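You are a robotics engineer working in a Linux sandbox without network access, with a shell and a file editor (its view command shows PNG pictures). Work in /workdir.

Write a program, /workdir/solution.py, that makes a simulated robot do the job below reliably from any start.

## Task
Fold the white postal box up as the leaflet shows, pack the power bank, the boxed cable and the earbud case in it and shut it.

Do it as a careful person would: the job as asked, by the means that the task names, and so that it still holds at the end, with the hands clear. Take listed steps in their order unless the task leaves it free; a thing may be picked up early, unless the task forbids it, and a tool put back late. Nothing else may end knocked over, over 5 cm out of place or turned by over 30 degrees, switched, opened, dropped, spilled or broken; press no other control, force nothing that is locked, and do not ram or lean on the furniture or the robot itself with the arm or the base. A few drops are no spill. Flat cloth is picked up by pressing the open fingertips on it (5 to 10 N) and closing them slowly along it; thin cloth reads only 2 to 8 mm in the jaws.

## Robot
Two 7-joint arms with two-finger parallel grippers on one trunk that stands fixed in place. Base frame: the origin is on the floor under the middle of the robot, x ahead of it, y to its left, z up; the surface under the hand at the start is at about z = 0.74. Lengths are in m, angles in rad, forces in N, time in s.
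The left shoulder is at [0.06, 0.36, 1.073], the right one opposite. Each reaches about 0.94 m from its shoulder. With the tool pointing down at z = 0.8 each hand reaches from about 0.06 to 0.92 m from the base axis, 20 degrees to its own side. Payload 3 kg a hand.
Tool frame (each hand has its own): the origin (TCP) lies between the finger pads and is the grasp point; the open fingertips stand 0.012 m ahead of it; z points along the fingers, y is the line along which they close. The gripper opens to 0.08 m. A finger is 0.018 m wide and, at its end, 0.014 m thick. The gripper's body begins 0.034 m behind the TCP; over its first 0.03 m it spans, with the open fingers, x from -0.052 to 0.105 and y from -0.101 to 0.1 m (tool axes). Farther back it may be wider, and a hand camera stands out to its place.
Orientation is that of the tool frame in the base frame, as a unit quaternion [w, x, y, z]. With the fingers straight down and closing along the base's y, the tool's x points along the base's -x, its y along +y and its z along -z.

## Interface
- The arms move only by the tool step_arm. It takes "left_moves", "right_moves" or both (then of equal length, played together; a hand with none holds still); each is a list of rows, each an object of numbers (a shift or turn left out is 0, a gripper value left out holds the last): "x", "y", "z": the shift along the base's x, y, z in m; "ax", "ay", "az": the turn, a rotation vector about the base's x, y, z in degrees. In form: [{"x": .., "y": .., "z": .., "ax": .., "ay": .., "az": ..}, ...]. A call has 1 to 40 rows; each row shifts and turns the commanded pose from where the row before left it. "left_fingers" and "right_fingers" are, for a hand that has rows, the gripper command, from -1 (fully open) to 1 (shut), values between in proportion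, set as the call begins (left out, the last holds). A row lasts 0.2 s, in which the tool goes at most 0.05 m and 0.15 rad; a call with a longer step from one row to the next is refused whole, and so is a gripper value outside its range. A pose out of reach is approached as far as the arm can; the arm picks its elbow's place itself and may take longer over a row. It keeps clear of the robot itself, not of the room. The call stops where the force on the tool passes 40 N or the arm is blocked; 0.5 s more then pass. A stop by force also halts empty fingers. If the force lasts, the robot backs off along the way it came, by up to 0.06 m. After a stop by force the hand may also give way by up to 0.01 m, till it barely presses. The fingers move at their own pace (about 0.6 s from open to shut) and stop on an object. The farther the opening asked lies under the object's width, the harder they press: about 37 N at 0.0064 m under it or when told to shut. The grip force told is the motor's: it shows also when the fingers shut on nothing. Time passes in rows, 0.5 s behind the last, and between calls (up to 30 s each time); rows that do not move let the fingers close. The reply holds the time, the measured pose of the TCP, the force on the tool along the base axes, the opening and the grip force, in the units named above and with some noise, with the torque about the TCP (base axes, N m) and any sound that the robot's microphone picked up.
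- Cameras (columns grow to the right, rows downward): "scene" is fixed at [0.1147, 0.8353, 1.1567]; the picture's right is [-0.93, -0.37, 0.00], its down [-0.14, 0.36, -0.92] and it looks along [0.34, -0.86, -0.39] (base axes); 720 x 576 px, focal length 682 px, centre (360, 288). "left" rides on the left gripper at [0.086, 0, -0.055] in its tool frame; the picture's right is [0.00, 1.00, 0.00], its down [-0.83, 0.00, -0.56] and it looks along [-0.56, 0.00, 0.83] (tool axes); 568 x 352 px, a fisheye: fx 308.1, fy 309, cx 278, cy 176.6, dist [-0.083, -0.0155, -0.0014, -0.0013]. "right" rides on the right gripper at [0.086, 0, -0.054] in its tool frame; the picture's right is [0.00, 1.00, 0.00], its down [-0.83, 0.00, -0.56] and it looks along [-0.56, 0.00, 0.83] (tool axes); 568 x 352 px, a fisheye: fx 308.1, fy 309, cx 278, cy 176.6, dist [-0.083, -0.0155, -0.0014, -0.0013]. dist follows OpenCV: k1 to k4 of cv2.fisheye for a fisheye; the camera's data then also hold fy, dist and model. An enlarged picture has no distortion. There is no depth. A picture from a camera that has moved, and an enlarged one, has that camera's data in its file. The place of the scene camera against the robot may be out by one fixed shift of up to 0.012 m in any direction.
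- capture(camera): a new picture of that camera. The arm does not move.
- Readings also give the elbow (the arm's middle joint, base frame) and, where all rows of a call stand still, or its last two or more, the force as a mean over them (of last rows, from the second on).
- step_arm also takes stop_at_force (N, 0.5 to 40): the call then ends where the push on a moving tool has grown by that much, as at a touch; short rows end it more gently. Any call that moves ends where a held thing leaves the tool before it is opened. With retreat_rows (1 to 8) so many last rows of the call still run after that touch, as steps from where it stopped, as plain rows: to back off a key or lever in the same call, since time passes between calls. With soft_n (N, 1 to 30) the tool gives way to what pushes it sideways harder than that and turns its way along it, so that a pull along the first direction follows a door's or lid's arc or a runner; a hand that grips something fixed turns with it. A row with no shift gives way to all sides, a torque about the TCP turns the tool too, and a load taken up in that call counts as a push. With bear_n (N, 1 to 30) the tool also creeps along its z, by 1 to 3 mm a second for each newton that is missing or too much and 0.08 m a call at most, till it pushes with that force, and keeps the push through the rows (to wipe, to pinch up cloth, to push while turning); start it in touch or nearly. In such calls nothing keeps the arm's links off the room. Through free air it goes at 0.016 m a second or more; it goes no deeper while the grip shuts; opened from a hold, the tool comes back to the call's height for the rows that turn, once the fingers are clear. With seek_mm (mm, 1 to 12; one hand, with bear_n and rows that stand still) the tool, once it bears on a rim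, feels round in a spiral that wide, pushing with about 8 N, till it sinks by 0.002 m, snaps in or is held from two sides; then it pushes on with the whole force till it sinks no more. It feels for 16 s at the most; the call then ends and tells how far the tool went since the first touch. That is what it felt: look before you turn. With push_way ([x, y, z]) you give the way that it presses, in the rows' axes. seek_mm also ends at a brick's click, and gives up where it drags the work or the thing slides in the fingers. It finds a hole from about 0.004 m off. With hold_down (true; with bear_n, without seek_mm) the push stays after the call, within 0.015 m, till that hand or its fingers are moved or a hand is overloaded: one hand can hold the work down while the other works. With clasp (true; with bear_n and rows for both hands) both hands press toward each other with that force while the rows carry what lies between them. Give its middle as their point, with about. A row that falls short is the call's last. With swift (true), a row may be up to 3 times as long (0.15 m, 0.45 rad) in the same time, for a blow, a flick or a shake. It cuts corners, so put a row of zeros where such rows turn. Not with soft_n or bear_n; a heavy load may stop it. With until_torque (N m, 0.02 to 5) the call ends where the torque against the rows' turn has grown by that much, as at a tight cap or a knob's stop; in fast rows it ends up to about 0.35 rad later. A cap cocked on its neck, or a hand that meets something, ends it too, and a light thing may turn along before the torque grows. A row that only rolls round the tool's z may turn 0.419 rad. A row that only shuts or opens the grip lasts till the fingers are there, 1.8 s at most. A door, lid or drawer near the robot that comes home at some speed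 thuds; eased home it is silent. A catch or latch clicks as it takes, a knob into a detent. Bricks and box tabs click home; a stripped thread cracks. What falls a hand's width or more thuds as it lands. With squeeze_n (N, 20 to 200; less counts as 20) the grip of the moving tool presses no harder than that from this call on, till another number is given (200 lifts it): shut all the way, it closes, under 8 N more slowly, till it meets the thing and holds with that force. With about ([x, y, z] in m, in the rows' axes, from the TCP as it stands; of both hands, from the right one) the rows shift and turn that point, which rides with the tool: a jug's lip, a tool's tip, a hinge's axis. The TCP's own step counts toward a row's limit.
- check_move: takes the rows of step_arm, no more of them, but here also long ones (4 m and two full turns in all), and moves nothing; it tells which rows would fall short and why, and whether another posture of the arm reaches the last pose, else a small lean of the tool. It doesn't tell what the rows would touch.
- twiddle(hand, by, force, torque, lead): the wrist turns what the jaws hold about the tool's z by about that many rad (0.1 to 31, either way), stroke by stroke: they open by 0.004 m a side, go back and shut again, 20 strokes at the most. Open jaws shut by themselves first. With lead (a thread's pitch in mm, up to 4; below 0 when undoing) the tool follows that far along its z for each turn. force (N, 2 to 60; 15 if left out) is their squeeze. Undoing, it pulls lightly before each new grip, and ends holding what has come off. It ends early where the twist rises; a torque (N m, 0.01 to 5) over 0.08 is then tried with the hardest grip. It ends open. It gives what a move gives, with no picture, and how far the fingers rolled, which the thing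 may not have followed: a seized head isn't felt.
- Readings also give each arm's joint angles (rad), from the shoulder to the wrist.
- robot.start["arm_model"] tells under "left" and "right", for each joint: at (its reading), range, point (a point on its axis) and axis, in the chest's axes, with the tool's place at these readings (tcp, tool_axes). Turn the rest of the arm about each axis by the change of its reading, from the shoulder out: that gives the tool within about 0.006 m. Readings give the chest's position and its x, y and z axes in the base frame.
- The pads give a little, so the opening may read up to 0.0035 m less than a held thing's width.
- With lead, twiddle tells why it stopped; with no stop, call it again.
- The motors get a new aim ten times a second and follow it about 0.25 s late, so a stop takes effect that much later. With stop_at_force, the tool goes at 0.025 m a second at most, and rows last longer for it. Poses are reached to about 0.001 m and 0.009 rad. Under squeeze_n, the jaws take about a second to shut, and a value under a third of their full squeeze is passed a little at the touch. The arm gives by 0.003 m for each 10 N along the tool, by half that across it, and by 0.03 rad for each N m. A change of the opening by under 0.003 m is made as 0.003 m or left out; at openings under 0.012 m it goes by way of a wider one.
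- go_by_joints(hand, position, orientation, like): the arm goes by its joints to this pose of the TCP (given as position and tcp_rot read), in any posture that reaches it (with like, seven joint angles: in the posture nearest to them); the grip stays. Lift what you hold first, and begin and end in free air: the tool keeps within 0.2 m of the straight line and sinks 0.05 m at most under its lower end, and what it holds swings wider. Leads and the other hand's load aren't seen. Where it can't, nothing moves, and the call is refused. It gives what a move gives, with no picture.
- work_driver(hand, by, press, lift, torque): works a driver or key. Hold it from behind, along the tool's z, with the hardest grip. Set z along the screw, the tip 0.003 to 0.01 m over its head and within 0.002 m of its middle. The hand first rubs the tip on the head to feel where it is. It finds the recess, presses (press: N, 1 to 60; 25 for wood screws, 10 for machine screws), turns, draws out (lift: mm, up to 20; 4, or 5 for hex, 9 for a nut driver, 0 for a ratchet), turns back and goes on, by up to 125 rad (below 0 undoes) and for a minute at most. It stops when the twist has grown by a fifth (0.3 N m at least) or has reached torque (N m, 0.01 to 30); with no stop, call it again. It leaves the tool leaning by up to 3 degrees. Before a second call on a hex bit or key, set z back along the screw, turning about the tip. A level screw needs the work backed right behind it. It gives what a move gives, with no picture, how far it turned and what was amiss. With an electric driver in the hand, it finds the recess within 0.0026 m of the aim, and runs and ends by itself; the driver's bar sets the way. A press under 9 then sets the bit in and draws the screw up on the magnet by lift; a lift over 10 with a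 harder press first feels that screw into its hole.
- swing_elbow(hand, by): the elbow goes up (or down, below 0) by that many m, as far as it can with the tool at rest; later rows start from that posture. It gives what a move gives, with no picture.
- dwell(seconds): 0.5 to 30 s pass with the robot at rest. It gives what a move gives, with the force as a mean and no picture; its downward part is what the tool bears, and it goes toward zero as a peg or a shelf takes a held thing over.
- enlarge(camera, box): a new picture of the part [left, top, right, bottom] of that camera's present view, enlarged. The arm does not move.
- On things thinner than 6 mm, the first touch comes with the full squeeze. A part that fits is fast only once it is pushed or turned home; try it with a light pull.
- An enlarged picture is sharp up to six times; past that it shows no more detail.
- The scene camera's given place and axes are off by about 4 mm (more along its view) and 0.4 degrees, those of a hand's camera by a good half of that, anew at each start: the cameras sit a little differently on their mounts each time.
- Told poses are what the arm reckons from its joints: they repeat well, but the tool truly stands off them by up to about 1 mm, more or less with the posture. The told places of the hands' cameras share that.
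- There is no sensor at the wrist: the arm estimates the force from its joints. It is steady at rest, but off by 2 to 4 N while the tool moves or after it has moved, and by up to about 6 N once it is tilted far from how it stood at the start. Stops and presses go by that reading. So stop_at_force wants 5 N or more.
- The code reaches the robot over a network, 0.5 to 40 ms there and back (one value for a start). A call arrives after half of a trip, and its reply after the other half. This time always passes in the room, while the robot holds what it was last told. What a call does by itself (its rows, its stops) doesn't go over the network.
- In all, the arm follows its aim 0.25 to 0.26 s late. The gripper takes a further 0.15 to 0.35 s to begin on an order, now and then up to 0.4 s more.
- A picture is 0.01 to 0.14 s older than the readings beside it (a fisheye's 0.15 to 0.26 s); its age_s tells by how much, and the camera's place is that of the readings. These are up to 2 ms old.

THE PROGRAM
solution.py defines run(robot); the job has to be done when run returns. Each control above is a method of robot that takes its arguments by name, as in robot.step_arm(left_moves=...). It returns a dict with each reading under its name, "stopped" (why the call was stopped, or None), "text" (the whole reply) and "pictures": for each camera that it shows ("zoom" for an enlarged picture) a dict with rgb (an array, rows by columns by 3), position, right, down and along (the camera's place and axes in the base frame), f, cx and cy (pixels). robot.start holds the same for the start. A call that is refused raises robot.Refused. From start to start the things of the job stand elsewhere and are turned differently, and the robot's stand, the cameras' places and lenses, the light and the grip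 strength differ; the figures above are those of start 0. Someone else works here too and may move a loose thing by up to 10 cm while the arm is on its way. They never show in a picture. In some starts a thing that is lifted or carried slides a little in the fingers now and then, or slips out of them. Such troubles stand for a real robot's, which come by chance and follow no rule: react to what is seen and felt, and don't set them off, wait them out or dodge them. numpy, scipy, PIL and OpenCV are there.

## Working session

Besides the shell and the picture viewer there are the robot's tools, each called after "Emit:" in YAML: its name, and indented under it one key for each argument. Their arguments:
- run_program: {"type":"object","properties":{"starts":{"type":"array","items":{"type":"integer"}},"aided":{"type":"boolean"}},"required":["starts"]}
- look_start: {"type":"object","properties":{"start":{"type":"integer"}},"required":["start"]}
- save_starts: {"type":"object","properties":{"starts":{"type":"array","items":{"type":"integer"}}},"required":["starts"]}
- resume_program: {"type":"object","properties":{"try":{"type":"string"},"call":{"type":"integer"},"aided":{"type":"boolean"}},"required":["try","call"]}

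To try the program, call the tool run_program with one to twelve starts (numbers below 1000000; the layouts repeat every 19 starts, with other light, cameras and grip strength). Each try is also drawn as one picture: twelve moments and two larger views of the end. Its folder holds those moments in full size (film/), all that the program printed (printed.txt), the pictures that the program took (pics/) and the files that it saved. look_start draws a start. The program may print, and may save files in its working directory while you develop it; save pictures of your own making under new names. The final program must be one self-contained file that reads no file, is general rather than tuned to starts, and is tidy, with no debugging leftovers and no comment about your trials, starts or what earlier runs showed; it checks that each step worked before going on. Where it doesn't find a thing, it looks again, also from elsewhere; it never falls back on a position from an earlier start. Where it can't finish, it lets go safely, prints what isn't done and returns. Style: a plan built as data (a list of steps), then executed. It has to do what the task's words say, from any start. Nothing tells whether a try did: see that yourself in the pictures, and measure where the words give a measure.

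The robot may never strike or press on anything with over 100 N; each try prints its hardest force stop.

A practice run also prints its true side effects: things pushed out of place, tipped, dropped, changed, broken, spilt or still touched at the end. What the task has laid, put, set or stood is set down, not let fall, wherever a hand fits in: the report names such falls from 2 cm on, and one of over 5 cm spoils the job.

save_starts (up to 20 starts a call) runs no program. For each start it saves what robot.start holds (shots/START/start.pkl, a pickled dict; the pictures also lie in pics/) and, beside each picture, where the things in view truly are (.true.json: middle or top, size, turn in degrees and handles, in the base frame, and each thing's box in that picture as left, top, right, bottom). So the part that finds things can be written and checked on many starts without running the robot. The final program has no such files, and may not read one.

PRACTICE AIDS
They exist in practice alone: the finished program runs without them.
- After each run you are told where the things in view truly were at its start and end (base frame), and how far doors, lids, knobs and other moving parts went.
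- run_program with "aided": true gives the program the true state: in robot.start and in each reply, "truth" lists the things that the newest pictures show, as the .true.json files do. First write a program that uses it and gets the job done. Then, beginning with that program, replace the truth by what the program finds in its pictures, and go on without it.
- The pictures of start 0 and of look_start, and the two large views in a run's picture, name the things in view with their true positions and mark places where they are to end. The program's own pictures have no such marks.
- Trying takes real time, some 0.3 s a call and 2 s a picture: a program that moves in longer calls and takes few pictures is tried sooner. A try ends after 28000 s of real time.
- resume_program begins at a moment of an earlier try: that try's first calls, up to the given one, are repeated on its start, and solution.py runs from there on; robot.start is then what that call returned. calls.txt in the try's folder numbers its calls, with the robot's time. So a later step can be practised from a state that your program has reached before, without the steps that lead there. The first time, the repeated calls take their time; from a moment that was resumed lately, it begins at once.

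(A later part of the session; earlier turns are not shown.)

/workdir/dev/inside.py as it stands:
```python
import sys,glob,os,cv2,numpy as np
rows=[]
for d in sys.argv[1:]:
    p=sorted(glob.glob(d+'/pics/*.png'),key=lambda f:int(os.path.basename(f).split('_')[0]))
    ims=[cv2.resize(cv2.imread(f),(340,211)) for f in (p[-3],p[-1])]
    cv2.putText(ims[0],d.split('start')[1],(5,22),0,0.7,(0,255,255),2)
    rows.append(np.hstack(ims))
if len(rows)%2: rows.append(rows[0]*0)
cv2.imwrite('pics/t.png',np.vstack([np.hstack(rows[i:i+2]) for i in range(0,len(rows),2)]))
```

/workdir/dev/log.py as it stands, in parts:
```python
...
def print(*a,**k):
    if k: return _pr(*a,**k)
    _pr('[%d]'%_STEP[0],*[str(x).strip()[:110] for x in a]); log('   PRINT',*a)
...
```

View /workdir/pics/t.png

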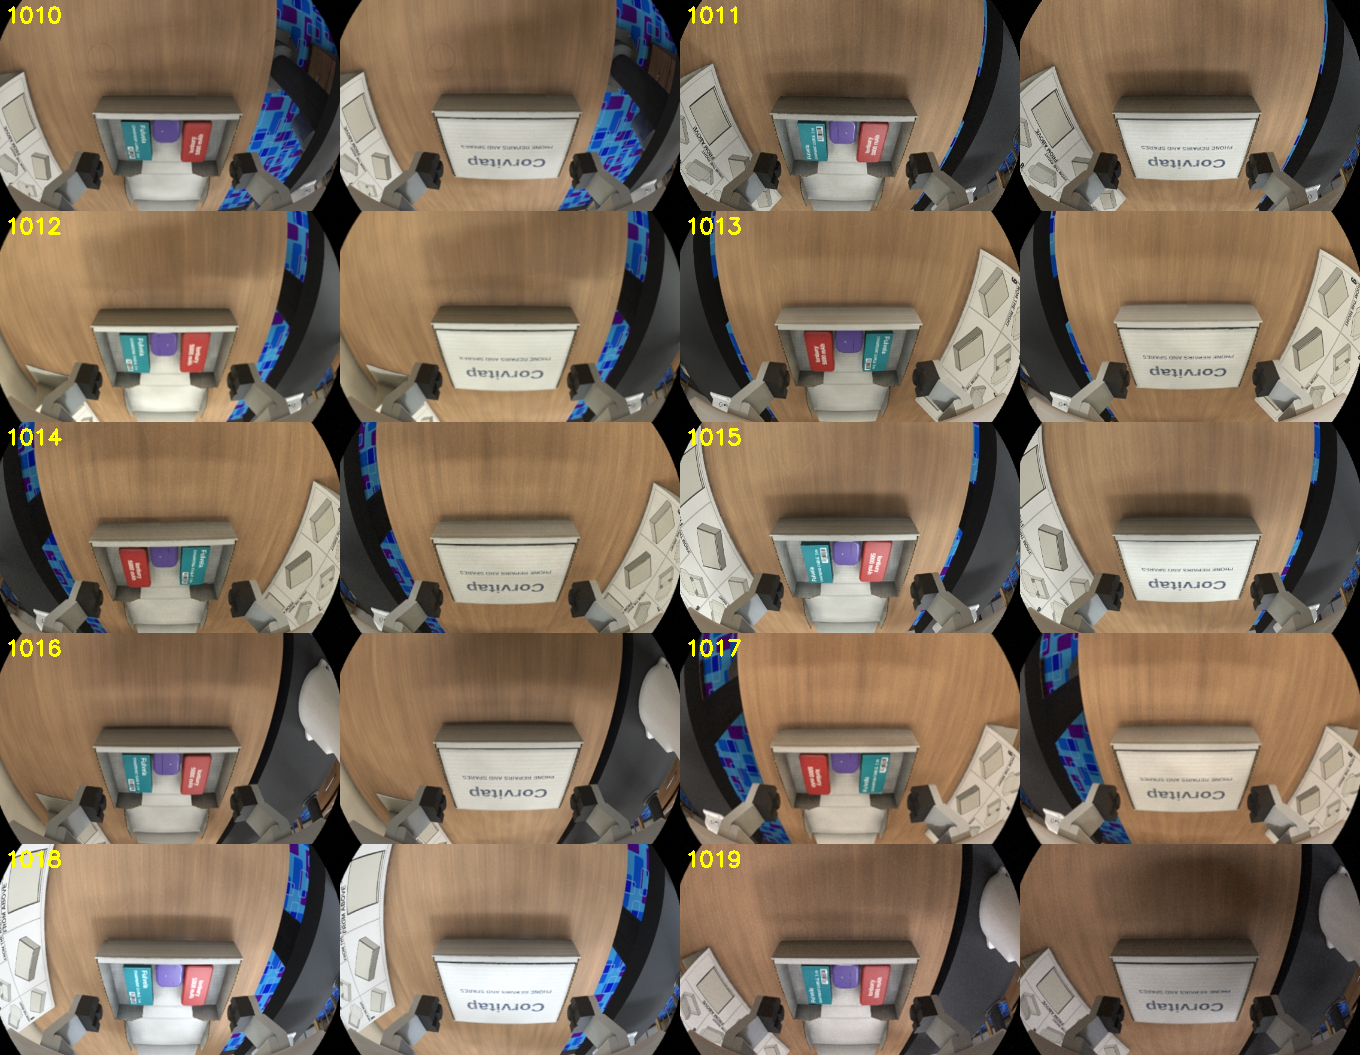

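Emit:
run_program:
  starts: [1020,1021,1022,1023,1024,1025,1026,1027,1028]

```text
start 1020: the program ran to its end; ended at 1115 s after 589 calls; force stops 0; side effects: none; picture: runs/156_start1020/film.png
truly, at the start (base frame, m): white postal box middle [0.534, 0.122, 0.741], turned 170.0 degrees; power bank middle [0.437, 0.363, 0.75], turned 92.0 degrees; white postal box inside top [0.534, 0.121, 0.743], turned 170.0 degrees; boxed cable middle [0.593, -0.359, 0.75], turned -125.0 degrees; earbud case middle [0.755, -0.167, 0.75], turned 140.0 degrees; white postal box front wall middle [0.552, 0.22, 0.741], turned to -0.0 degrees (shut 90.0, open 0.0); white postal box wall top middle [0.556, 0.246, 0.741], turned to -0.0 degrees (shut 90.0, open 0.0); white postal box right front ear middle [0.43, 0.244, 0.741], turned to -0.0 degrees (shut 90.0, open 0.0); white postal box inner wall middle [0.561, 0.271, 0.741], turned to 0.0 degrees (shut 90.0, open 0.0); white postal box right side middle [0.412, 0.144, 0.741], turned to 0.0 degrees (shut 90.0, open 0.0); white postal box left lid wing middle [0.612, -0.091, 0.741], turned to 0.0 degrees (shut 90.0, open 0.0); white postal box left front ear middle [0.674, 0.201, 0.741], turned to -0.0 degrees (shut 90.0, open 0.0); white postal box lid flap middle [0.485, -0.156, 0.741], turned to 0.0 degrees (shut 90.0, open 0.0); white postal box back wall middle [0.517, 0.025, 0.741], turned to -0.0 degrees (shut 90.0, open 0.0); white postal box left side middle [0.657, 0.101, 0.741], turned to 0.0 degrees (shut 90.0, open 0.0); white postal box right back ear middle [0.395, 0.047, 0.741], turned to 0.0 degrees (shut 90.0, open 0.0)
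truly, at the end (base frame, m): white postal box middle [0.549, 0.065, 0.741], turned 180.0 degrees; white postal box wall top middle [0.55, 0.138, 0.787], turned to 79.6 degrees (shut 90.0, open 0.0); white postal box front wall middle [0.55, 0.142, 0.764], turned to 89.5 degrees (shut 90.0, open 0.0); white postal box inner wall middle [0.55, 0.134, 0.766], turned to 99.4 degrees (shut 90.0, open 0.0); white postal box lid flap middle [0.55, 0.13, 0.766], turned to 86.1 degrees (shut 90.0, open 0.0); white postal box lid middle [0.549, 0.058, 0.785], turned to 93.5 degrees (shut 90.0, open 0.0); white postal box left side middle [0.65, 0.064, 0.764], turned to 91.1 degrees (shut 90.0, open 0.0); white postal box right lid wing middle [0.453, 0.061, 0.768], turned to 94.3 degrees (shut 90.0, open 0.0); white postal box right side middle [0.448, 0.066, 0.764], turned to 91.3 degrees (shut 90.0, open 0.0); white postal box back wall middle [0.549, -0.013, 0.764], turned to 87.3 degrees (shut 90.0, open 0.0); box leaflet middle [0.949, 0.003, 0.873], turned -96.0 degrees
truly, parts that move: white postal box front wall turns from 90 (shut) to 0 (open) degrees: -0 at the start, -0 to 91.6 on the way, 89.5 at the end; white postal box wall top turns from 90 (shut) to 0 (open) degrees: -0 at the start, -0 to 86.3 on the way, 79.6 at the end; white postal box right front ear turns from 90 (shut) to 0 (open) degrees: -0 at the start, -66.4 to 151.7 on the way, 89.6 at the end; white postal box inner wall turns from 90 (shut) to 0 (open) degrees: 0 at the start, 0 to 110.1 on the way, 99.4 at the end; white postal box right side turns from 90 (shut) to 0 (open) degrees: 0 at the start, 0 to 156.9 on the way, 91.3 at the end; white postal box left lid wing turns from 90 (shut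) to 0 (open) degrees: 0 at the start, 0 to 158.6 on the way, 94.3 at the end; white postal box left front ear turns from 90 (shut) to 0 (open) degrees: -0 at the start, -55.9 to 154.1 on the way, 89.6 at the end; white postal box lid flap turns from 90 (shut) to 0 (open) degrees: 0 at the start, 0 to 133.8 on the way, 86.1 at the end
find the things
make room for the work on the front
  the arm stopped: stopped in row 13 (left hand): the held thing left the tool; the commanded pose is now the measured one
lay the blank square
lift the far side
lift the near side
fold the far side up
fold the near side up
raise the elbow at the front
lay the blank square again
fold the far front ear in
fold the near front ear in
lift the front
raise the front wall
roll the inner wall in
make room for the work on the back
lay the box square
fold the far back ear in
fold the near back ear in
make room for the work on the lid
lay the box square again
turn both elbows out
lift the far wing
fold the far wing up
raise the elbow at the lid
lift the near wing
fold the near wing up
turn both elbows out again
lift the lid's flap
fold the lid's flap up
pack the earbud case
  the arm stopped: stopped in row 5 (right hand): the held thing left the tool; the commanded pose is now the measured one
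pack the power bank
pack the boxed cable
shut the lid
The box is packed and shut.

start 1021: the program ran to its end; ended at 1078 s after 572 calls; force stops 0; side effects: none; picture: runs/156_start1021/film.png
truly, at the start (base frame, m): white postal box middle [0.479, -0.002, 0.741], turned 21.0 degrees; power bank middle [0.619, 0.498, 0.75], turned -115.0 degrees; white postal box inside top [0.479, 0.0, 0.743], turned 21.0 degrees; boxed cable middle [0.415, -0.268, 0.75], turned -88.0 degrees; earbud case middle [0.592, -0.249, 0.75], turned -175.0 degrees; white postal box right lid wing middle [0.514, 0.223, 0.741], turned to 0.0 degrees (shut 90.0, open 0.0); white postal box inner wall middle [0.534, -0.142, 0.741], turned to -0.0 degrees (shut 90.0, open 0.0); white postal box right back ear middle [0.559, 0.136, 0.741], turned to 0.0 degrees (shut 90.0, open 0.0); white postal box wall top middle [0.525, -0.118, 0.741], turned to -0.0 degrees (shut 90.0, open 0.0); white postal box front wall middle [0.515, -0.094, 0.741], turned to -0.0 degrees (shut 90.0, open 0.0); white postal box left front ear middle [0.401, -0.142, 0.741], turned to -0.0 degrees (shut 90.0, open 0.0); white postal box lid middle [0.409, 0.178, 0.741], turned to -0.0 degrees (shut 90.0, open 0.0); white postal box right front ear middle [0.632, -0.051, 0.741], turned to -0.0 degrees (shut 90.0, open 0.0); white postal box right side middle [0.595, 0.044, 0.741], turned to 0.0 degrees (shut 90.0, open 0.0); white postal box back wall middle [0.443, 0.091, 0.741], turned to -0.0 degrees (shut 90.0, open 0.0); white postal box lid flap middle [0.376, 0.262, 0.741], turned to 0.0 degrees (shut 90.0, open 0.0)
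truly, at the end (base frame, m): white postal box middle [0.508, -0.063, 0.741], turned -2.0 degrees; power bank middle [0.46, -0.057, 0.753], turned -93.0 degrees; white postal box inside top [0.508, -0.061, 0.743], turned -2.0 degrees; boxed cable middle [0.557, -0.063, 0.753], turned -93.0 degrees; earbud case middle [0.507, -0.09, 0.753], turned -92.0 degrees; white postal box wall top middle [0.505, -0.136, 0.787], turned to 80.4 degrees (shut 90.0, open 0.0); white postal box front wall middle [0.505, -0.14, 0.764], turned to 89.4 degrees (shut 90.0, open 0.0); white postal box inner wall middle [0.505, -0.132, 0.766], turned to 98.5 degrees (shut 90.0, open 0.0); white postal box lid flap middle [0.505, -0.128, 0.767], turned to 86.2 degrees (shut 90.0, open 0.0); white postal box lid middle [0.508, -0.056, 0.786], turned to 93.3 degrees (shut 90.0, open 0.0); white postal box right lid wing middle [0.604, -0.062, 0.769], turned to 92.5 degrees (shut 90.0, open 0.0); white postal box right side middle [0.609, -0.067, 0.764], turned to 91.4 degrees (shut 90.0, open 0.0); white postal box left lid wing middle [0.412, -0.055, 0.769], turned to 91.3 degrees (shut 90.0, open 0.0); white postal box left side middle [0.407, -0.059, 0.764], turned to 91.0 degrees (shut 90.0, open 0.0); white postal box back wall middle [0.511, 0.015, 0.764], turned to 87.2 degrees (shut 90.0, open 0.0); white postal box right back ear middle [0.586, 0.008, 0.763], turned to 89.4 degrees (shut 90.0, open 0.0)
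truly, parts that move: white postal box right lid wing turns from 90 (shut) to 0 (open) degrees: 0 at the start, 0 to 155.7 on the way, 92.5 at the end; white postal box inner wall turns from 90 (shut) to 0 (open) degrees: -0 at the start, -0 to 110 on the way, 98.5 at the end; white postal box right back ear turns from 90 (shut) to 0 (open) degrees: 0 at the start, -57.7 to 152.9 on the way, 89.4 at the end; white postal box wall top turns from 90 (shut) to 0 (open) degrees: -0 at the start, -0 to 98.2 on the way, 80.4 at the end; white postal box front wall turns from 90 (shut) to 0 (open) degrees: -0 at the start, -0 to 91.5 on the way, 89.4 at the end; white postal box left front ear turns from 90 (shut) to 0 (open) degrees: -0 at the start, -62.8 to 155.3 on the way, 89.6 at the end; white postal box lid turns from 90 (shut) to 0 (open) degrees: -0 at the start, -0.3 to 93.4 on the way, 93.3 at the end; white postal box right front ear turns from 90 (shut) to 0 (open) degrees: -0 at the start, -57.7 to 154.2 on the way, 89.6 at the end
find the things
make room for the work on the front
lay the blank square
lift the far side
lift the near side
fold the far side up
fold the near side up
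raise the elbow at the front
lay the blank square again
fold the far front ear in
fold the near front ear in
lift the front
raise the front wall
roll the inner wall in
make room for the work on the back
lay the box square
fold the far back ear in
fold the near back ear in
make room for the work on the lid
lay the box square again
turn both elbows out
lift the far wing
fold the far wing up
raise the elbow at the lid
lift the near wing
fold the near wing up
turn both elbows out again
lift the lid's flap
fold the lid's flap up
pack the earbud case
pack the power bank
pack the boxed cable
  the arm stopped: stopped in row 20 (right hand): the held thing left the tool; the commanded pose is now the measured one
shut the lid
The box is packed and shut.

start 1022: the program ran to its end; ended at 996 s after 523 calls; force stops 0; side effects: none; picture: runs/156_start1022/film.png
truly, at the start (base frame, m): white postal box middle [0.544, -0.011, 0.741], turned 4.0 degrees; power bank middle [0.521, 0.378, 0.75], turned -152.0 degrees; white postal box inside top [0.543, -0.009, 0.743], turned 4.0 degrees; boxed cable middle [0.563, -0.35, 0.75], turned -99.0 degrees; earbud case middle [0.727, -0.166, 0.75], turned -80.0 degrees; white postal box right lid wing middle [0.644, 0.192, 0.741], turned to 0.0 degrees (shut 90.0, open 0.0); white postal box lid middle [0.531, 0.182, 0.741], turned to 0.0 degrees (shut 90.0, open 0.0); white postal box right back ear middle [0.661, 0.096, 0.741], turned to 0.0 degrees (shut 90.0, open 0.0); white postal box lid flap middle [0.525, 0.271, 0.741], turned to 0.0 degrees (shut 90.0, open 0.0); white postal box back wall middle [0.537, 0.088, 0.741], turned to -0.0 degrees (shut 90.0, open 0.0); white postal box inner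 wall middle [0.553, -0.161, 0.741], turned to 0.0 degrees (shut 90.0, open 0.0); white postal box wall top middle [0.552, -0.136, 0.741], turned to -0.0 degrees (shut 90.0, open 0.0); white postal box front wall middle [0.55, -0.11, 0.741], turned to -0.0 degrees (shut 90.0, open 0.0); white postal box right side middle [0.667, -0.003, 0.741], turned to 0.0 degrees (shut 90.0, open 0.0); white postal box left lid wing middle [0.417, 0.177, 0.741], turned to 0.0 degrees (shut 90.0, open 0.0); white postal box right front ear middle [0.674, -0.104, 0.741], turned to -0.0 degrees (shut 90.0, open 0.0)
truly, at the end (base frame, m): white postal box middle [0.561, -0.062, 0.741], turned -1.0 degrees; power bank middle [0.513, -0.061, 0.753], turned 89.0 degrees; white postal box inside top [0.561, -0.06, 0.743], turned -1.0 degrees; boxed cable middle [0.61, -0.059, 0.753], turned -91.0 degrees; earbud case middle [0.561, -0.088, 0.753], turned -91.0 degrees; white postal box wall top middle [0.56, -0.135, 0.787], turned to 80.1 degrees (shut 90.0, open 0.0); white postal box front wall middle [0.56, -0.139, 0.764], turned to 89.4 degrees (shut 90.0, open 0.0); white postal box inner wall middle [0.56, -0.132, 0.766], turned to 98.8 degrees (shut 90.0, open 0.0); white postal box lid flap middle [0.56, -0.127, 0.767], turned to 86.3 degrees (shut 90.0, open 0.0); white postal box lid middle [0.561, -0.055, 0.786], turned to 93.3 degrees (shut 90.0, open 0.0); white postal box right lid wing middle [0.658, -0.059, 0.769], turned to 91.0 degrees (shut 90.0, open 0.0); white postal box right side middle [0.662, -0.063, 0.764], turned to 90.4 degrees (shut 90.0, open 0.0); white postal box left lid wing middle [0.465, -0.056, 0.769], turned to 92.6 degrees (shut 90.0, open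 0.0); white postal box left side middle [0.46, -0.061, 0.764], turned to 91.3 degrees (shut 90.0, open 0.0); white postal box back wall middle [0.562, 0.016, 0.764], turned to 87.2 degrees (shut 90.0, open 0.0); white postal box right back ear middle [0.638, 0.011, 0.764], turned to 89.4 degrees (shut 90.0, open 0.0)
truly, parts that move: white postal box right lid wing turns from 90 (shut) to 0 (open) degrees: 0 at the start, 0 to 153.4 on the way, 91 at the end; white postal box lid turns from 90 (shut) to 0 (open) degrees: 0 at the start, -0.3 to 93.3 on the way, 93.3 at the end; white postal box right back ear turns from 90 (shut) to 0 (open) degrees: 0 at the start, -49.6 to 155.2 on the way, 89.4 at the end; white postal box lid flap turns from 90 (shut) to 0 (open) degrees: 0 at the start, 0 to 129.8 on the way, 86.3 at the end; white postal box back wall turns from 90 (shut) to 0 (open) degrees: -0 at the start, -0.1 to 90.6 on the way, 87.2 at the end; white postal box inner wall turns from 90 (shut) to 0 (open) degrees: 0 at the start, 0 to 110 on the way, 98.8 at the end; white postal box wall top turns from 90 (shut) to 0 (open) degrees: -0 at the start, -0 to 98.2 on the way, 80.1 at the end; white postal box front wall turns from 90 (shut) to 0 (open) degrees: -0 at the start, -0 to 92 on the way, 89.4 at the end
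find the things
make room for the work on the front
lay the blank square
lift the far side
lift the near side
fold the far side up
fold the near side up
raise the elbow at the front
lay the blank square again
fold the far front ear in
fold the near front ear in
lift the front
raise the front wall
roll the inner wall in
make room for the work on the back
lay the box square
fold the far back ear in
fold the near back ear in
make room for the work on the lid
lay the box square again
turn both elbows out
lift the far wing
fold the far wing up
raise the elbow at the lid
lift the near wing
fold the near wing up
turn both elbows out again
lift the lid's flap
fold the lid's flap up
pack the earbud case
pack the power bank
pack the boxed cable
shut the lid
The box is packed and shut.

start 1023: the program ran to its end; ended at 1113 s after 600 calls; force stops 0; side effects: none; picture: runs/156_start1023/film.png
truly, at the start (base frame, m): white postal box middle [0.589, -0.004, 0.741], turned 28.0 degrees; power bank middle [0.67, 0.338, 0.75], turned 17.0 degrees; white postal box inside top [0.588, -0.003, 0.743], turned 28.0 degrees; boxed cable middle [0.667, -0.265, 0.75], turned 6.0 degrees; earbud case middle [0.818, -0.35, 0.75], turned -12.0 degrees; white postal box left front ear middle [0.528, -0.153, 0.741], turned to -0.0 degrees (shut 90.0, open 0.0); white postal box inner wall middle [0.66, -0.137, 0.741], turned to -0.0 degrees (shut 90.0, open 0.0); white postal box wall top middle [0.648, -0.115, 0.741], turned to -0.0 degrees (shut 90.0, open 0.0); white postal box front wall middle [0.636, -0.092, 0.741], turned to -0.0 degrees (shut 90.0, open 0.0); white postal box left side middle [0.48, -0.063, 0.741], turned to 0.0 degrees (shut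 90.0, open 0.0); white postal box right lid wing middle [0.597, 0.223, 0.741], turned to 0.0 degrees (shut 90.0, open 0.0); white postal box right back ear middle [0.652, 0.141, 0.741], turned to 0.0 degrees (shut 90.0, open 0.0); white postal box lid middle [0.498, 0.166, 0.741], turned to -0.0 degrees (shut 90.0, open 0.0); white postal box back wall middle [0.542, 0.083, 0.741], turned to -0.0 degrees (shut 90.0, open 0.0); white postal box lid flap middle [0.455, 0.245, 0.741], turned to 0.0 degrees (shut 90.0, open 0.0); white postal box right side middle [0.698, 0.054, 0.741], turned to 0.0 degrees (shut 90.0, open 0.0)
truly, at the end (base frame, m): white postal box middle [0.6, -0.13, 0.741], turned -2.0 degrees; power bank middle [0.552, -0.129, 0.753], turned -92.0 degrees; white postal box inside top [0.601, -0.129, 0.743], turned -2.0 degrees; boxed cable middle [0.65, -0.128, 0.753], turned 88.0 degrees; earbud case middle [0.601, -0.155, 0.753], turned 89.0 degrees; white postal box wall top middle [0.598, -0.204, 0.787], turned to 80.3 degrees (shut 90.0, open 0.0); white postal box front wall middle [0.598, -0.207, 0.764], turned to 89.4 degrees (shut 90.0, open 0.0); white postal box inner wall middle [0.598, -0.2, 0.766], turned to 98.7 degrees (shut 90.0, open 0.0); white postal box lid flap middle [0.599, -0.196, 0.767], turned to 86.3 degrees (shut 90.0, open 0.0); white postal box lid middle [0.601, -0.123, 0.786], turned to 93.2 degrees (shut 90.0, open 0.0); white postal box right lid wing middle [0.696, -0.129, 0.769], turned to 93.5 degrees (shut 90.0, open 0.0); white postal box right side middle [0.702, -0.133, 0.764], turned to 90.8 degrees (shut 90.0, open 0.0); white postal box left lid wing middle [0.505, -0.123, 0.769], turned to 93.3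 degrees (shut 90.0, open 0.0); white postal box left side middle [0.5, -0.128, 0.764], turned to 91.3 degrees (shut 90.0, open 0.0); white postal box back wall middle [0.603, -0.053, 0.764], turned to 87.2 degrees (shut 90.0, open 0.0); white postal box right back ear middle [0.678, -0.059, 0.764], turned to 89.4 degrees (shut 90.0, open 0.0)
truly, parts that move: white postal box left front ear turns from 90 (shut) to 0 (open) degrees: -0 at the start, -65.2 to 152.9 on the way, 89.6 at the end; white postal box inner wall turns from 90 (shut) to 0 (open) degrees: -0 at the start, -0 to 110.4 on the way, 98.7 at the end; white postal box wall top turns from 90 (shut) to 0 (open) degrees: -0 at the start, -0 to 98 on the way, 80.3 at the end; white postal box front wall turns from 90 (shut) to 0 (open) degrees: -0 at the start, -0.1 to 91.7 on the way, 89.4 at the end; white postal box left side turns from 90 (shut) to 0 (open) degrees: 0 at the start, 0 to 156.5 on the way, 91.3 at the end; white postal box right lid wing turns from 90 (shut) to 0 (open) degrees: 0 at the start, 0 to 157.3 on the way, 93.5 at the end; white postal box right back ear turns from 90 (shut) to 0 (open) degrees: 0 at the start, -50.7 to 155.5 on the way, 89.4 at the end; white postal box lid turns from 90 (shut) to 0 (open) degrees: -0 at the start, -0.3 to 93.3 on the way, 93.2 at the end
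find the things
make room for the work on the front
lay the blank square
lift the far side
lift the near side
fold the far side up
fold the near side up
raise the elbow at the front
lay the blank square again
fold the far front ear in
fold the near front ear in
lift the front
raise the front wall
roll the inner wall in
make room for the work on the back
lay the box square
fold the far back ear in
fold the near back ear in
make room for the work on the lid
lay the box square again
turn both elbows out
lift the far wing
fold the far wing up
raise the elbow at the lid
lift the near wing
fold the near wing up
turn both elbows out again
lift the lid's flap
fold the lid's flap up
pack the earbud case
pack the power bank
pack the boxed cable
shut the lid
The box is packed and shut.

start 1024: the program ran to its end; ended at 1039 s after 553 calls; force stops 0; side effects: none; picture: runs/156_start1024/film.png
truly, at the start (base frame, m): white postal box middle [0.624, 0.084, 0.741], turned 177.0 degrees; power bank middle [0.559, 0.386, 0.75], turned 111.0 degrees; white postal box inside top [0.624, 0.082, 0.743], turned 177.0 degrees; boxed cable middle [0.49, -0.417, 0.75], turned -48.0 degrees; earbud case middle [0.524, -0.281, 0.75], turned 26.0 degrees; white postal box front wall middle [0.628, 0.183, 0.741], turned to -0.0 degrees (shut 90.0, open 0.0); white postal box wall top middle [0.63, 0.209, 0.741], turned to -0.0 degrees (shut 90.0, open 0.0); white postal box inner wall middle [0.631, 0.235, 0.741], turned to 0.0 degrees (shut 90.0, open 0.0); white postal box left front ear middle [0.752, 0.18, 0.741], turned to -0.0 degrees (shut 90.0, open 0.0); white postal box right front ear middle [0.505, 0.192, 0.741], turned to -0.0 degrees (shut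 90.0, open 0.0); white postal box left side middle [0.748, 0.078, 0.741], turned to 0.0 degrees (shut 90.0, open 0.0); white postal box right side middle [0.5, 0.09, 0.741], turned to 0.0 degrees (shut 90.0, open 0.0); white postal box right lid wing middle [0.501, -0.106, 0.741], turned to 0.0 degrees (shut 90.0, open 0.0); white postal box back wall middle [0.619, -0.015, 0.741], turned to -0.0 degrees (shut 90.0, open 0.0); white postal box lid flap middle [0.611, -0.198, 0.741], turned to 0.0 degrees (shut 90.0, open 0.0); white postal box left back ear middle [0.743, -0.02, 0.741], turned to 0.0 degrees (shut 90.0, open 0.0)
truly, at the end (base frame, m): white postal box wall top middle [0.554, 0.139, 0.787], turned to 80.0 degrees (shut 90.0, open 0.0); white postal box front wall middle [0.554, 0.142, 0.764], turned to 89.4 degrees (shut 90.0, open 0.0); white postal box inner wall middle [0.554, 0.135, 0.766], turned to 99.0 degrees (shut 90.0, open 0.0); white postal box lid flap middle [0.554, 0.13, 0.766], turned to 86.1 degrees (shut 90.0, open 0.0); white postal box lid middle [0.554, 0.058, 0.785], turned to 93.6 degrees (shut 90.0, open 0.0); white postal box left side middle [0.656, 0.065, 0.764], turned to 89.9 degrees (shut 90.0, open 0.0); white postal box right lid wing middle [0.458, 0.061, 0.768], turned to 93.0 degrees (shut 90.0, open 0.0); white postal box right side middle [0.453, 0.065, 0.764], turned to 90.0 degrees (shut 90.0, open 0.0); white postal box back wall middle [0.554, -0.012, 0.764], turned to 87.3 degrees (shut 90.0, open 0.0); box leaflet middle [0.949, 0.055, 0.873], turned -95.0 degrees
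truly, parts that move: white postal box front wall turns from 90 (shut) to 0 (open) degrees: -0 at the start, -0 to 97.6 on the way, 89.4 at the end; white postal box wall top turns from 90 (shut) to 0 (open) degrees: -0 at the start, -0 to 97.9 on the way, 80 at the end; white postal box inner wall turns from 90 (shut) to 0 (open) degrees: 0 at the start, 0 to 110.2 on the way, 99 at the end; white postal box left front ear turns from 90 (shut) to 0 (open) degrees: -0 at the start, -45.7 to 155 on the way, 89.6 at the end; white postal box right front ear turns from 90 (shut) to 0 (open) degrees: -0 at the start, -59.5 to 153.3 on the way, 89.6 at the end; white postal box left side turns from 90 (shut) to 0 (open) degrees: 0 at the start, 0 to 150.8 on the way, 89.9 at the end; white postal box right side turns from 90 (shut) to 0 (open) degrees: 0 at the start, 0 to 154.7 on the way, 90 at the end; white postal box right lid wing turns from 90 (shut) to 0 (open) degrees: 0 at the start, 0 to 156.6 on the way, 93 at the end
find the things
make room for the work on the front
lay the blank square
lift the far side
lift the near side
fold the far side up
fold the near side up
raise the elbow at the front
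lay the blank square again
fold the far front ear in
fold the near front ear in
lift the front
raise the front wall
roll the inner wall in
make room for the work on the back
lay the box square
fold the far back ear in
fold the near back ear in
make room for the work on the lid
lay the box square again
turn both elbows out
lift the far wing
fold the far wing up
raise the elbow at the lid
lift the near wing
fold the near wing up
turn both elbows out again
lift the lid's flap
fold the lid's flap up
pack the earbud case
pack the power bank
pack the boxed cable
shut the lid
The box is packed and shut.

start 1025: the program ran to its end; ended at 1046 s after 565 calls; force stops 0; side effects: none; picture: runs/156_start1025/film.png
truly, at the start (base frame, m): white postal box middle [0.591, 0.091, 0.741], turned -179.0 degrees; power bank middle [0.639, 0.38, 0.75], turned -163.0 degrees; white postal box inside top [0.591, 0.09, 0.743], turned -179.0 degrees; boxed cable middle [0.703, -0.259, 0.75], turned 172.0 degrees; earbud case middle [0.545, -0.275, 0.75], turned 137.0 degrees; white postal box inner wall middle [0.589, 0.242, 0.741], turned to 0.0 degrees (shut 90.0, open 0.0); white postal box wall top middle [0.589, 0.217, 0.741], turned to -0.0 degrees (shut 90.0, open 0.0); white postal box front wall middle [0.589, 0.191, 0.741], turned to -0.0 degrees (shut 90.0, open 0.0); white postal box lid flap middle [0.596, -0.191, 0.741], turned to 0.0 degrees (shut 90.0, open 0.0); white postal box right front ear middle [0.465, 0.191, 0.741], turned to -0.0 degrees (shut 90.0, open 0.0); white postal box left front ear middle [0.713, 0.195, 0.741], turned to -0.0 degrees (shut 90.0, open 0.0); white postal box lid middle [0.595, -0.102, 0.741], turned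 to 0.0 degrees (shut 90.0, open 0.0); white postal box right side middle [0.467, 0.089, 0.741], turned to 0.0 degrees (shut 90.0, open 0.0); white postal box left lid wing middle [0.709, -0.103, 0.741], turned to 0.0 degrees (shut 90.0, open 0.0); white postal box right lid wing middle [0.481, -0.107, 0.741], turned to 0.0 degrees (shut 90.0, open 0.0); white postal box left side middle [0.715, 0.094, 0.741], turned to 0.0 degrees (shut 90.0, open 0.0)
truly, at the end (base frame, m): white postal box middle [0.605, 0.095, 0.741], turned -178.0 degrees; white postal box wall top middle [0.602, 0.168, 0.787], turned to 80.0 degrees (shut 90.0, open 0.0); white postal box front wall middle [0.602, 0.172, 0.764], turned to 89.5 degrees (shut 90.0, open 0.0); white postal box inner wall middle [0.603, 0.164, 0.766], turned to 98.9 degrees (shut 90.0, open 0.0); white postal box lid flap middle [0.603, 0.16, 0.767], turned to 86.5 degrees (shut 90.0, open 0.0); white postal box lid middle [0.605, 0.088, 0.786], turned to 93.1 degrees (shut 90.0, open 0.0); white postal box left side middle [0.705, 0.098, 0.764], turned to 91.5 degrees (shut 90.0, open 0.0); white postal box right lid wing middle [0.509, 0.088, 0.769], turned to 92.8 degrees (shut 90.0, open 0.0); white postal box right side middle [0.504, 0.092, 0.764], turned to 91.5 degrees (shut 90.0, open 0.0); white postal box back wall middle [0.607, 0.017, 0.764], turned to 87.2 degrees (shut 90.0, open 0.0); box leaflet middle [0.951, 0.144, 0.873], turned -70.0 degrees
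truly, parts that move: white postal box inner wall turns from 90 (shut) to 0 (open) degrees: 0 at the start, 0 to 111.3 on the way, 98.9 at the end; white postal box wall top turns from 90 (shut) to 0 (open) degrees: -0 at the start, -0 to 98.2 on the way, 80 at the end; white postal box front wall turns from 90 (shut) to 0 (open) degrees: -0 at the start, -0.1 to 91.6 on the way, 89.5 at the end; white postal box lid flap turns from 90 (shut) to 0 (open) degrees: 0 at the start, 0 to 132.3 on the way, 86.5 at the end; white postal box right front ear turns from 90 (shut) to 0 (open) degrees: -0 at the start, -63 to 151.7 on the way, 89.6 at the end; white postal box left front ear turns from 90 (shut) to 0 (open) degrees: -0 at the start, -57.2 to 154.9 on the way, 89.6 at the end; white postal box lid turns from 90 (shut) to 0 (open) degrees: 0 at the start, -0.3 to 93.1 on the way, 93.1 at the end; white postal box right side turns from 90 (shut) to 0 (open) degrees: 0 at the start, 0 to 155.8 on the way, 91.5 at the end
find the things
make room for the work on the front
lay the blank square
lift the far side
lift the near side
fold the far side up
fold the near side up
raise the elbow at the front
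lay the blank square again
fold the far front ear in
fold the near front ear in
lift the front
raise the front wall
roll the inner wall in
make room for the work on the back
lay the box square
fold the far back ear in
fold the near back ear in
make room for the work on the lid
lay the box square again
turn both elbows out
lift the far wing
fold the far wing up
raise the elbow at the lid
lift the near wing
fold the near wing up
turn both elbows out again
lift the lid's flap
fold the lid's flap up
pack the earbud case
pack the power bank
pack the boxed cable
shut the lid
The box is packed and shut.

start 1026: the program ran to its end; ended at 1084 s after 578 calls; force stops 1, the hardest at 41 N; side effects: none; picture: runs/156_start1026/film.png
truly, at the start (base frame, m): white postal box middle [0.406, -0.054, 0.741], turned -5.0 degrees; power bank middle [0.386, 0.402, 0.75], turned 32.0 degrees; white postal box inside top [0.406, -0.052, 0.743], turned -5.0 degrees; boxed cable middle [0.396, -0.313, 0.75], turned -123.0 degrees; earbud case middle [0.538, -0.275, 0.75], turned 25.0 degrees; white postal box inner wall middle [0.394, -0.204, 0.741], turned to 0.0 degrees (shut 90.0, open 0.0); white postal box wall top middle [0.396, -0.178, 0.741], turned to -0.0 degrees (shut 90.0, open 0.0); white postal box right front ear middle [0.522, -0.165, 0.741], turned to -0.0 degrees (shut 90.0, open 0.0); white postal box front wall middle [0.398, -0.153, 0.741], turned to -0.0 degrees (shut 90.0, open 0.0); white postal box right lid wing middle [0.536, 0.133, 0.741], turned to 0.0 degrees (shut 90.0, open 0.0); white postal box right back ear middle [0.538, 0.035, 0.741], turned to 0.0 degrees (shut 90.0, open 0.0); white postal box lid middle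 [0.422, 0.139, 0.741], turned to 0.0 degrees (shut 90.0, open 0.0); white postal box right side middle [0.53, -0.064, 0.741], turned to 0.0 degrees (shut 90.0, open 0.0); white postal box back wall middle [0.414, 0.045, 0.741], turned to -0.0 degrees (shut 90.0, open 0.0); box leaflet middle [0.745, 0.115, 0.873], turned -83.0 degrees; white postal box left front ear middle [0.274, -0.145, 0.741], turned to -0.0 degrees (shut 90.0, open 0.0)
truly, at the end (base frame, m): white postal box middle [0.43, -0.005, 0.741], turned -2.0 degrees; power bank middle [0.381, -0.001, 0.753], turned 87.0 degrees; white postal box inside top [0.43, -0.004, 0.743], turned -2.0 degrees; boxed cable middle [0.479, -0.004, 0.753], turned -92.0 degrees; earbud case middle [0.428, -0.029, 0.753], turned 87.0 degrees; white postal box wall top middle [0.427, -0.079, 0.787], turned to 80.3 degrees (shut 90.0, open 0.0); white postal box front wall middle [0.427, -0.082, 0.764], turned to 89.4 degrees (shut 90.0, open 0.0); white postal box lid flap middle [0.427, -0.071, 0.767], turned to 86.5 degrees (shut 90.0, open 0.0); white postal box inner wall middle [0.427, -0.075, 0.766], turned to 98.6 degrees (shut 90.0, open 0.0); white postal box lid middle [0.43, 0.002, 0.786], turned to 93.1 degrees (shut 90.0, open 0.0); white postal box right lid wing middle [0.526, -0.005, 0.769], turned to 94.3 degrees (shut 90.0, open 0.0); white postal box right side middle [0.531, -0.01, 0.764], turned to 90.9 degrees (shut 90.0, open 0.0); white postal box left lid wing middle [0.334, 0.003, 0.769], turned to 94.5 degrees (shut 90.0, open 0.0); white postal box left side middle [0.329, -0.001, 0.764], turned to 90.8 degrees (shut 90.0, open 0.0); white postal box right back ear middle [0.508, 0.065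, 0.764], turned to 89.4 degrees (shut 90.0, open 0.0); white postal box back wall middle [0.433, 0.072, 0.764], turned to 87.2 degrees (shut 90.0, open 0.0)
truly, parts that move: white postal box inner wall turns from 90 (shut) to 0 (open) degrees: 0 at the start, 0 to 110.1 on the way, 98.6 at the end; white postal box wall top turns from 90 (shut) to 0 (open) degrees: -0 at the start, -0 to 98.2 on the way, 80.3 at the end; white postal box right front ear turns from 90 (shut) to 0 (open) degrees: -0 at the start, -56.8 to 155.1 on the way, 89.6 at the end; white postal box front wall turns from 90 (shut) to 0 (open) degrees: -0 at the start, -0.1 to 91.6 on the way, 89.4 at the end; white postal box right lid wing turns from 90 (shut) to 0 (open) degrees: 0 at the start, 0 to 158.2 on the way, 94.3 at the end; white postal box right back ear turns from 90 (shut) to 0 (open) degrees: 0 at the start, -56.7 to 152 on the way, 89.4 at the end; white postal box lid turns from 90 (shut) to 0 (open) degrees: 0 at the start, -0.3 to 93.1 on the way, 93.1 at the end; white postal box right side turns from 90 (shut) to 0 (open) degrees: 0 at the start, 0 to 153.9 on the way, 90.9 at the end
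find the things
make room for the work on the front
lay the blank square
lift the far side
lift the near side
  the arm stopped: stopped in row 4 (right hand): the arm was blocked (arm near the robot's body); the commanded pose is now the measured one
fold the far side up
fold the near side up
raise the elbow at the front
lay the blank square again
fold the far front ear in
fold the near front ear in
lift the front
raise the front wall
roll the inner wall in
make room for the work on the back
lay the box square
fold the far back ear in
fold the near back ear in
make room for the work on the lid
lay the box square again
turn both elbows out
lift the far wing
fold the far wing up
raise the elbow at the lid
lift the near wing
fold the near wing up
turn both elbows out again
lift the lid's flap
fold the lid's flap up
pack the earbud case
pack the power bank
pack the boxed cable
shut the lid
The box is packed and shut.

start 1027: the program ran to its end; ended at 1038 s after 546 calls; force stops 0; side effects: none; picture: runs/156_start1027/film.png
truly, at the start (base frame, m): white postal box middle [0.493, 0.02, 0.741], turned -6.0 degrees; power bank middle [0.368, 0.373, 0.75], turned -45.0 degrees; white postal box inside top [0.493, 0.021, 0.743], turned -6.0 degrees; boxed cable middle [0.436, -0.239, 0.75], turned -109.0 degrees; earbud case middle [0.62, -0.185, 0.75], turned 48.0 degrees; white postal box right front ear middle [0.605, -0.095, 0.741], turned to -0.0 degrees (shut 90.0, open 0.0); white postal box inner wall middle [0.476, -0.13, 0.741], turned to 0.0 degrees (shut 90.0, open 0.0); white postal box wall top middle [0.479, -0.105, 0.741], turned to -0.0 degrees (shut 90.0, open 0.0); white postal box front wall middle [0.482, -0.079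, 0.741], turned to -0.0 degrees (shut 90.0, open 0.0); white postal box lid flap middle [0.524, 0.301, 0.741], turned to 0.0 degrees (shut 90.0, open 0.0); white postal box right lid wing middle [0.628, 0.202, 0.741], turned to 0.0 degrees (shut 90.0, open 0.0); white postal box lid middle [0.514, 0.212, 0.741], turned to 0.0 degrees (shut 90.0, open 0.0); white postal box right side middle [0.616, 0.006, 0.741], turned to 0.0 degrees (shut 90.0, open 0.0); box leaflet middle [0.815, 0.132, 0.873], turned -88.0 degrees; white postal box left front ear middle [0.358, -0.068, 0.741], turned to -0.0 degrees (shut 90.0, open 0.0); white postal box right back ear middle [0.627, 0.104, 0.741], turned to 0.0 degrees (shut 90.0, open 0.0)
truly, at the end (base frame, m): white postal box middle [0.493, -0.058, 0.741], turned -3.0 degrees; power bank middle [0.445, -0.051, 0.753], turned -93.0 degrees; white postal box inside top [0.493, -0.056, 0.743], turned -3.0 degrees; boxed cable middle [0.542, -0.056, 0.753], turned -93.0 degrees; earbud case middle [0.492, -0.084, 0.753], turned 87.0 degrees; white postal box wall top middle [0.489, -0.131, 0.787], turned to 80.2 degrees (shut 90.0, open 0.0); white postal box front wall middle [0.489, -0.135, 0.764], turned to 89.4 degrees (shut 90.0, open 0.0); white postal box inner wall middle [0.489, -0.127, 0.766], turned to 98.8 degrees (shut 90.0, open 0.0); white postal box lid flap middle [0.49, -0.123, 0.767], turned to 86.2 degrees (shut 90.0, open 0.0); white postal box lid middle [0.493, -0.051, 0.786], turned to 93.4 degrees (shut 90.0, open 0.0); white postal box right lid wing middle [0.589, -0.058, 0.769], turned to 94.7 degrees (shut 90.0, open 0.0); white postal box right side middle [0.594, -0.063, 0.764], turned to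 90.5 degrees (shut 90.0, open 0.0); white postal box left lid wing middle [0.397, -0.049, 0.769], turned to 93.7 degrees (shut 90.0, open 0.0); white postal box left side middle [0.392, -0.053, 0.764], turned to 90.8 degrees (shut 90.0, open 0.0); white postal box back wall middle [0.497, 0.02, 0.764], turned to 87.2 degrees (shut 90.0, open 0.0); white postal box right back ear middle [0.572, 0.012, 0.764], turned to 89.4 degrees (shut 90.0, open 0.0)
truly, parts that move: white postal box right front ear turns from 90 (shut) to 0 (open) degrees: -0 at the start, -55.7 to 153.7 on the way, 89.6 at the end; white postal box inner wall turns from 90 (shut) to 0 (open) degrees: 0 at the start, 0 to 108.7 on the way, 98.8 at the end; white postal box wall top turns from 90 (shut) to 0 (open) degrees: -0 at the start, -0.9 to 97.9 on the way, 80.2 at the end; white postal box front wall turns from 90 (shut) to 0 (open) degrees: -0 at the start, -0 to 91.6 on the way, 89.4 at the end; white postal box lid flap turns from 90 (shut) to 0 (open) degrees: 0 at the start, 0 to 133.5 on the way, 86.2 at the end; white postal box right lid wing turns from 90 (shut) to 0 (open) degrees: 0 at the start, 0 to 159 on the way, 94.7 at the end; white postal box lid turns from 90 (shut) to 0 (open) degrees: 0 at the start, -0.3 to 93.4 on the way, 93.4 at the end; white postal box right side turns from 90 (shut) to 0 (open) degrees: 0 at the start, 0 to 153.6 on the way, 90.5 at the end
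find the things
make room for the work on the front
lay the blank square
lift the far side
lift the near side
fold the far side up
fold the near side up
raise the elbow at the front
lay the blank square again
fold the far front ear in
fold the near front ear in
lift the front
raise the front wall
roll the inner wall in
make room for the work on the back
lay the box square
fold the far back ear in
fold the near back ear in
make room for the work on the lid
lay the box square again
turn both elbows out
lift the far wing
fold the far wing up
raise the elbow at the lid
lift the near wing
fold the near wing up
turn both elbows out again
lift the lid's flap
fold the lid's flap up
pack the earbud case
pack the power bank
pack the boxed cable
shut the lid
The box is packed and shut.

start 1028: the program ran to its end; ended at 1065 s after 555 calls; force stops 0; side effects: none; picture: runs/156_start1028/film.png
truly, at the start (base frame, m): white postal box middle [0.521, -0.053, 0.741], turned 4.0 degrees; power bank middle [0.603, 0.345, 0.75], turned 82.0 degrees; white postal box inside top [0.521, -0.051, 0.743], turned 4.0 degrees; boxed cable middle [0.55, -0.329, 0.75], turned 144.0 degrees; earbud case middle [0.416, -0.316, 0.75], turned 2.0 degrees; box leaflet middle [0.806, 0.161, 0.873], turned -96.0 degrees; white postal box right lid wing middle [0.62, 0.152, 0.741], turned to 0.0 degrees (shut 90.0, open 0.0); white postal box lid middle [0.507, 0.14, 0.741], turned to 0.0 degrees (shut 90.0, open 0.0); white postal box inner wall middle [0.533, -0.203, 0.741], turned to 0.0 degrees (shut 90.0, open 0.0); white postal box lid flap middle [0.5, 0.229, 0.741], turned to 0.0 degrees (shut 90.0, open 0.0); white postal box right back ear middle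 [0.637, 0.055, 0.741], turned to 0.0 degrees (shut 90.0, open 0.0); white postal box wall top middle [0.531, -0.177, 0.741], turned to -0.0 degrees (shut 90.0, open 0.0); white postal box back wall middle [0.514, 0.046, 0.741], turned to -0.0 degrees (shut 90.0, open 0.0); white postal box left front ear middle [0.406, -0.163, 0.741], turned to -0.0 degrees (shut 90.0, open 0.0); white postal box front wall middle [0.529, -0.152, 0.741], turned to -0.0 degrees (shut 90.0, open 0.0); white postal box left lid wing middle [0.393, 0.134, 0.741], turned to 0.0 degrees (shut 90.0, open 0.0)
truly, at the end (base frame, m): white postal box middle [0.488, -0.064, 0.741], turned 0.0 degrees; power bank middle [0.439, -0.062, 0.753], turned 89.0 degrees; white postal box inside top [0.488, -0.062, 0.743], turned 0.0 degrees; boxed cable middle [0.535, -0.061, 0.753], turned 89.0 degrees; earbud case middle [0.486, -0.087, 0.753], turned 89.0 degrees; white postal box wall top middle [0.487, -0.137, 0.787], turned to 80.5 degrees (shut 90.0, open 0.0); white postal box front wall middle [0.487, -0.141, 0.764], turned to 89.4 degrees (shut 90.0, open 0.0); white postal box inner wall middle [0.487, -0.134, 0.766], turned to 98.5 degrees (shut 90.0, open 0.0); white postal box lid flap middle [0.487, -0.129, 0.767], turned to 86.3 degrees (shut 90.0, open 0.0); white postal box lid middle [0.488, -0.057, 0.786], turned to 93.2 degrees (shut 90.0, open 0.0); white postal box right lid wing middle [0.584, -0.06, 0.769], turned to 93.0 degrees (shut 90.0, open 0.0); white postal box right side middle [0.589, -0.064, 0.764], turned to 91.6 degrees (shut 90.0, open 0.0); white postal box left lid wing middle [0.392, -0.059, 0.769], turned to 92.8 degrees (shut 90.0, open 0.0); white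 postal box left side middle [0.387, -0.063, 0.764], turned to 91.2 degrees (shut 90.0, open 0.0); white postal box back wall middle [0.488, 0.014, 0.764], turned to 87.2 degrees (shut 90.0, open 0.0); white postal box right back ear middle [0.564, 0.009, 0.763], turned to 89.5 degrees (shut 90.0, open 0.0)
truly, parts that move: white postal box right lid wing turns from 90 (shut) to 0 (open) degrees: 0 at the start, 0 to 156.5 on the way, 93 at the end; white postal box lid turns from 90 (shut) to 0 (open) degrees: 0 at the start, -0.2 to 93.2 on the way, 93.2 at the end; white postal box inner wall turns from 90 (shut) to 0 (open) degrees: 0 at the start, -0.1 to 108.8 on the way, 98.5 at the end; white postal box lid flap turns from 90 (shut) to 0 (open) degrees: 0 at the start, 0 to 129 on the way, 86.3 at the end; white postal box right back ear turns from 90 (shut) to 0 (open) degrees: 0 at the start, -59.4 to 153.4 on the way, 89.5 at the end; white postal box wall top turns from 90 (shut) to 0 (open) degrees: -0 at the start, -0 to 98.2 on the way, 80.5 at the end; white postal box back wall turns from 90 (shut) to 0 (open) degrees: -0 at the start, -0.3 to 90.6 on the way, 87.2 at the end; white postal box left front ear turns from 90 (shut) to 0 (open) degrees: -0 at the start, -59.5 to 153.1 on the way, 89.6 at the end
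find the things
make room for the work on the front
lay the blank square
lift the far side
lift the near side
fold the far side up
fold the near side up
raise the elbow at the front
lay the blank square again
fold the far front ear in
fold the near front ear in
lift the front
raise the front wall
roll the inner wall in
make room for the work on the back
lay the box square
fold the far back ear in
fold the near back ear in
make room for the work on the lid
lay the box square again
turn both elbows out
lift the far wing
fold the far wing up
raise the elbow at the lid
lift the near wing
fold the near wing up
turn both elbows out again
lift the lid's flap
fold the lid's flap up
pack the earbud case
pack the power bank
pack the boxed cable
shut the lid
The box is packed and shut.
```

```bash
cd /workdir && python3 dev/inside.py runs/156_* && cmp solution.py dev/solution_u2.py && echo same && grep -n -E "open\(|pickle|truth|start [0-9]|import os|imwrite|CFG|TODO" solution.py; python3 - <<'P'
import ast,re
src=open('solution.py').read(); t=ast.parse(src)
names=[n.name for n in ast.walk(t) if isinstance(n,(ast.FunctionDef,ast.ClassDef))]
names+=[x.id for n in t.body if isinstance(n,ast.Assign) for tg in n.targets for x in ast.walk(tg) if isinstance(x,ast.Name)]
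names+=[a.asname or a.name for n in t.body if isinstance(n,(ast.Import,ast.ImportFrom)) for a in n.names]
print('unused:',[n for n in names if len(re.findall(r'\b%s\b'%n,src))<2])
P
grep -c "held thing left" runs/15[56]_*/printed.txt; ls runs/156_start1021
```

```text
same
unused: ['run']
runs/155_start1010/printed.txt:0
runs/155_start1011/printed.txt:0
runs/155_start1012/printed.txt:0
runs/155_start1013/printed.txt:0
runs/155_start1014/printed.txt:4
runs/155_start1015/printed.txt:0
runs/155_start1016/printed.txt:0
runs/155_start1017/printed.txt:0
runs/155_start1018/printed.txt:0
runs/155_start1019/printed.txt:0
runs/156_start1020/printed.txt:2
runs/156_start1021/printed.txt:1
runs/156_start1022/printed.txt:0
runs/156_start1023/printed.txt:0
runs/156_start1024/printed.txt:0
runs/156_start1025/printed.txt:0
runs/156_start1026/printed.txt:0
runs/156_start1027/printed.txt:0
runs/156_start1028/printed.txt:0
calls.txt
film
film.png
pics
printed.txt
solution.py
```

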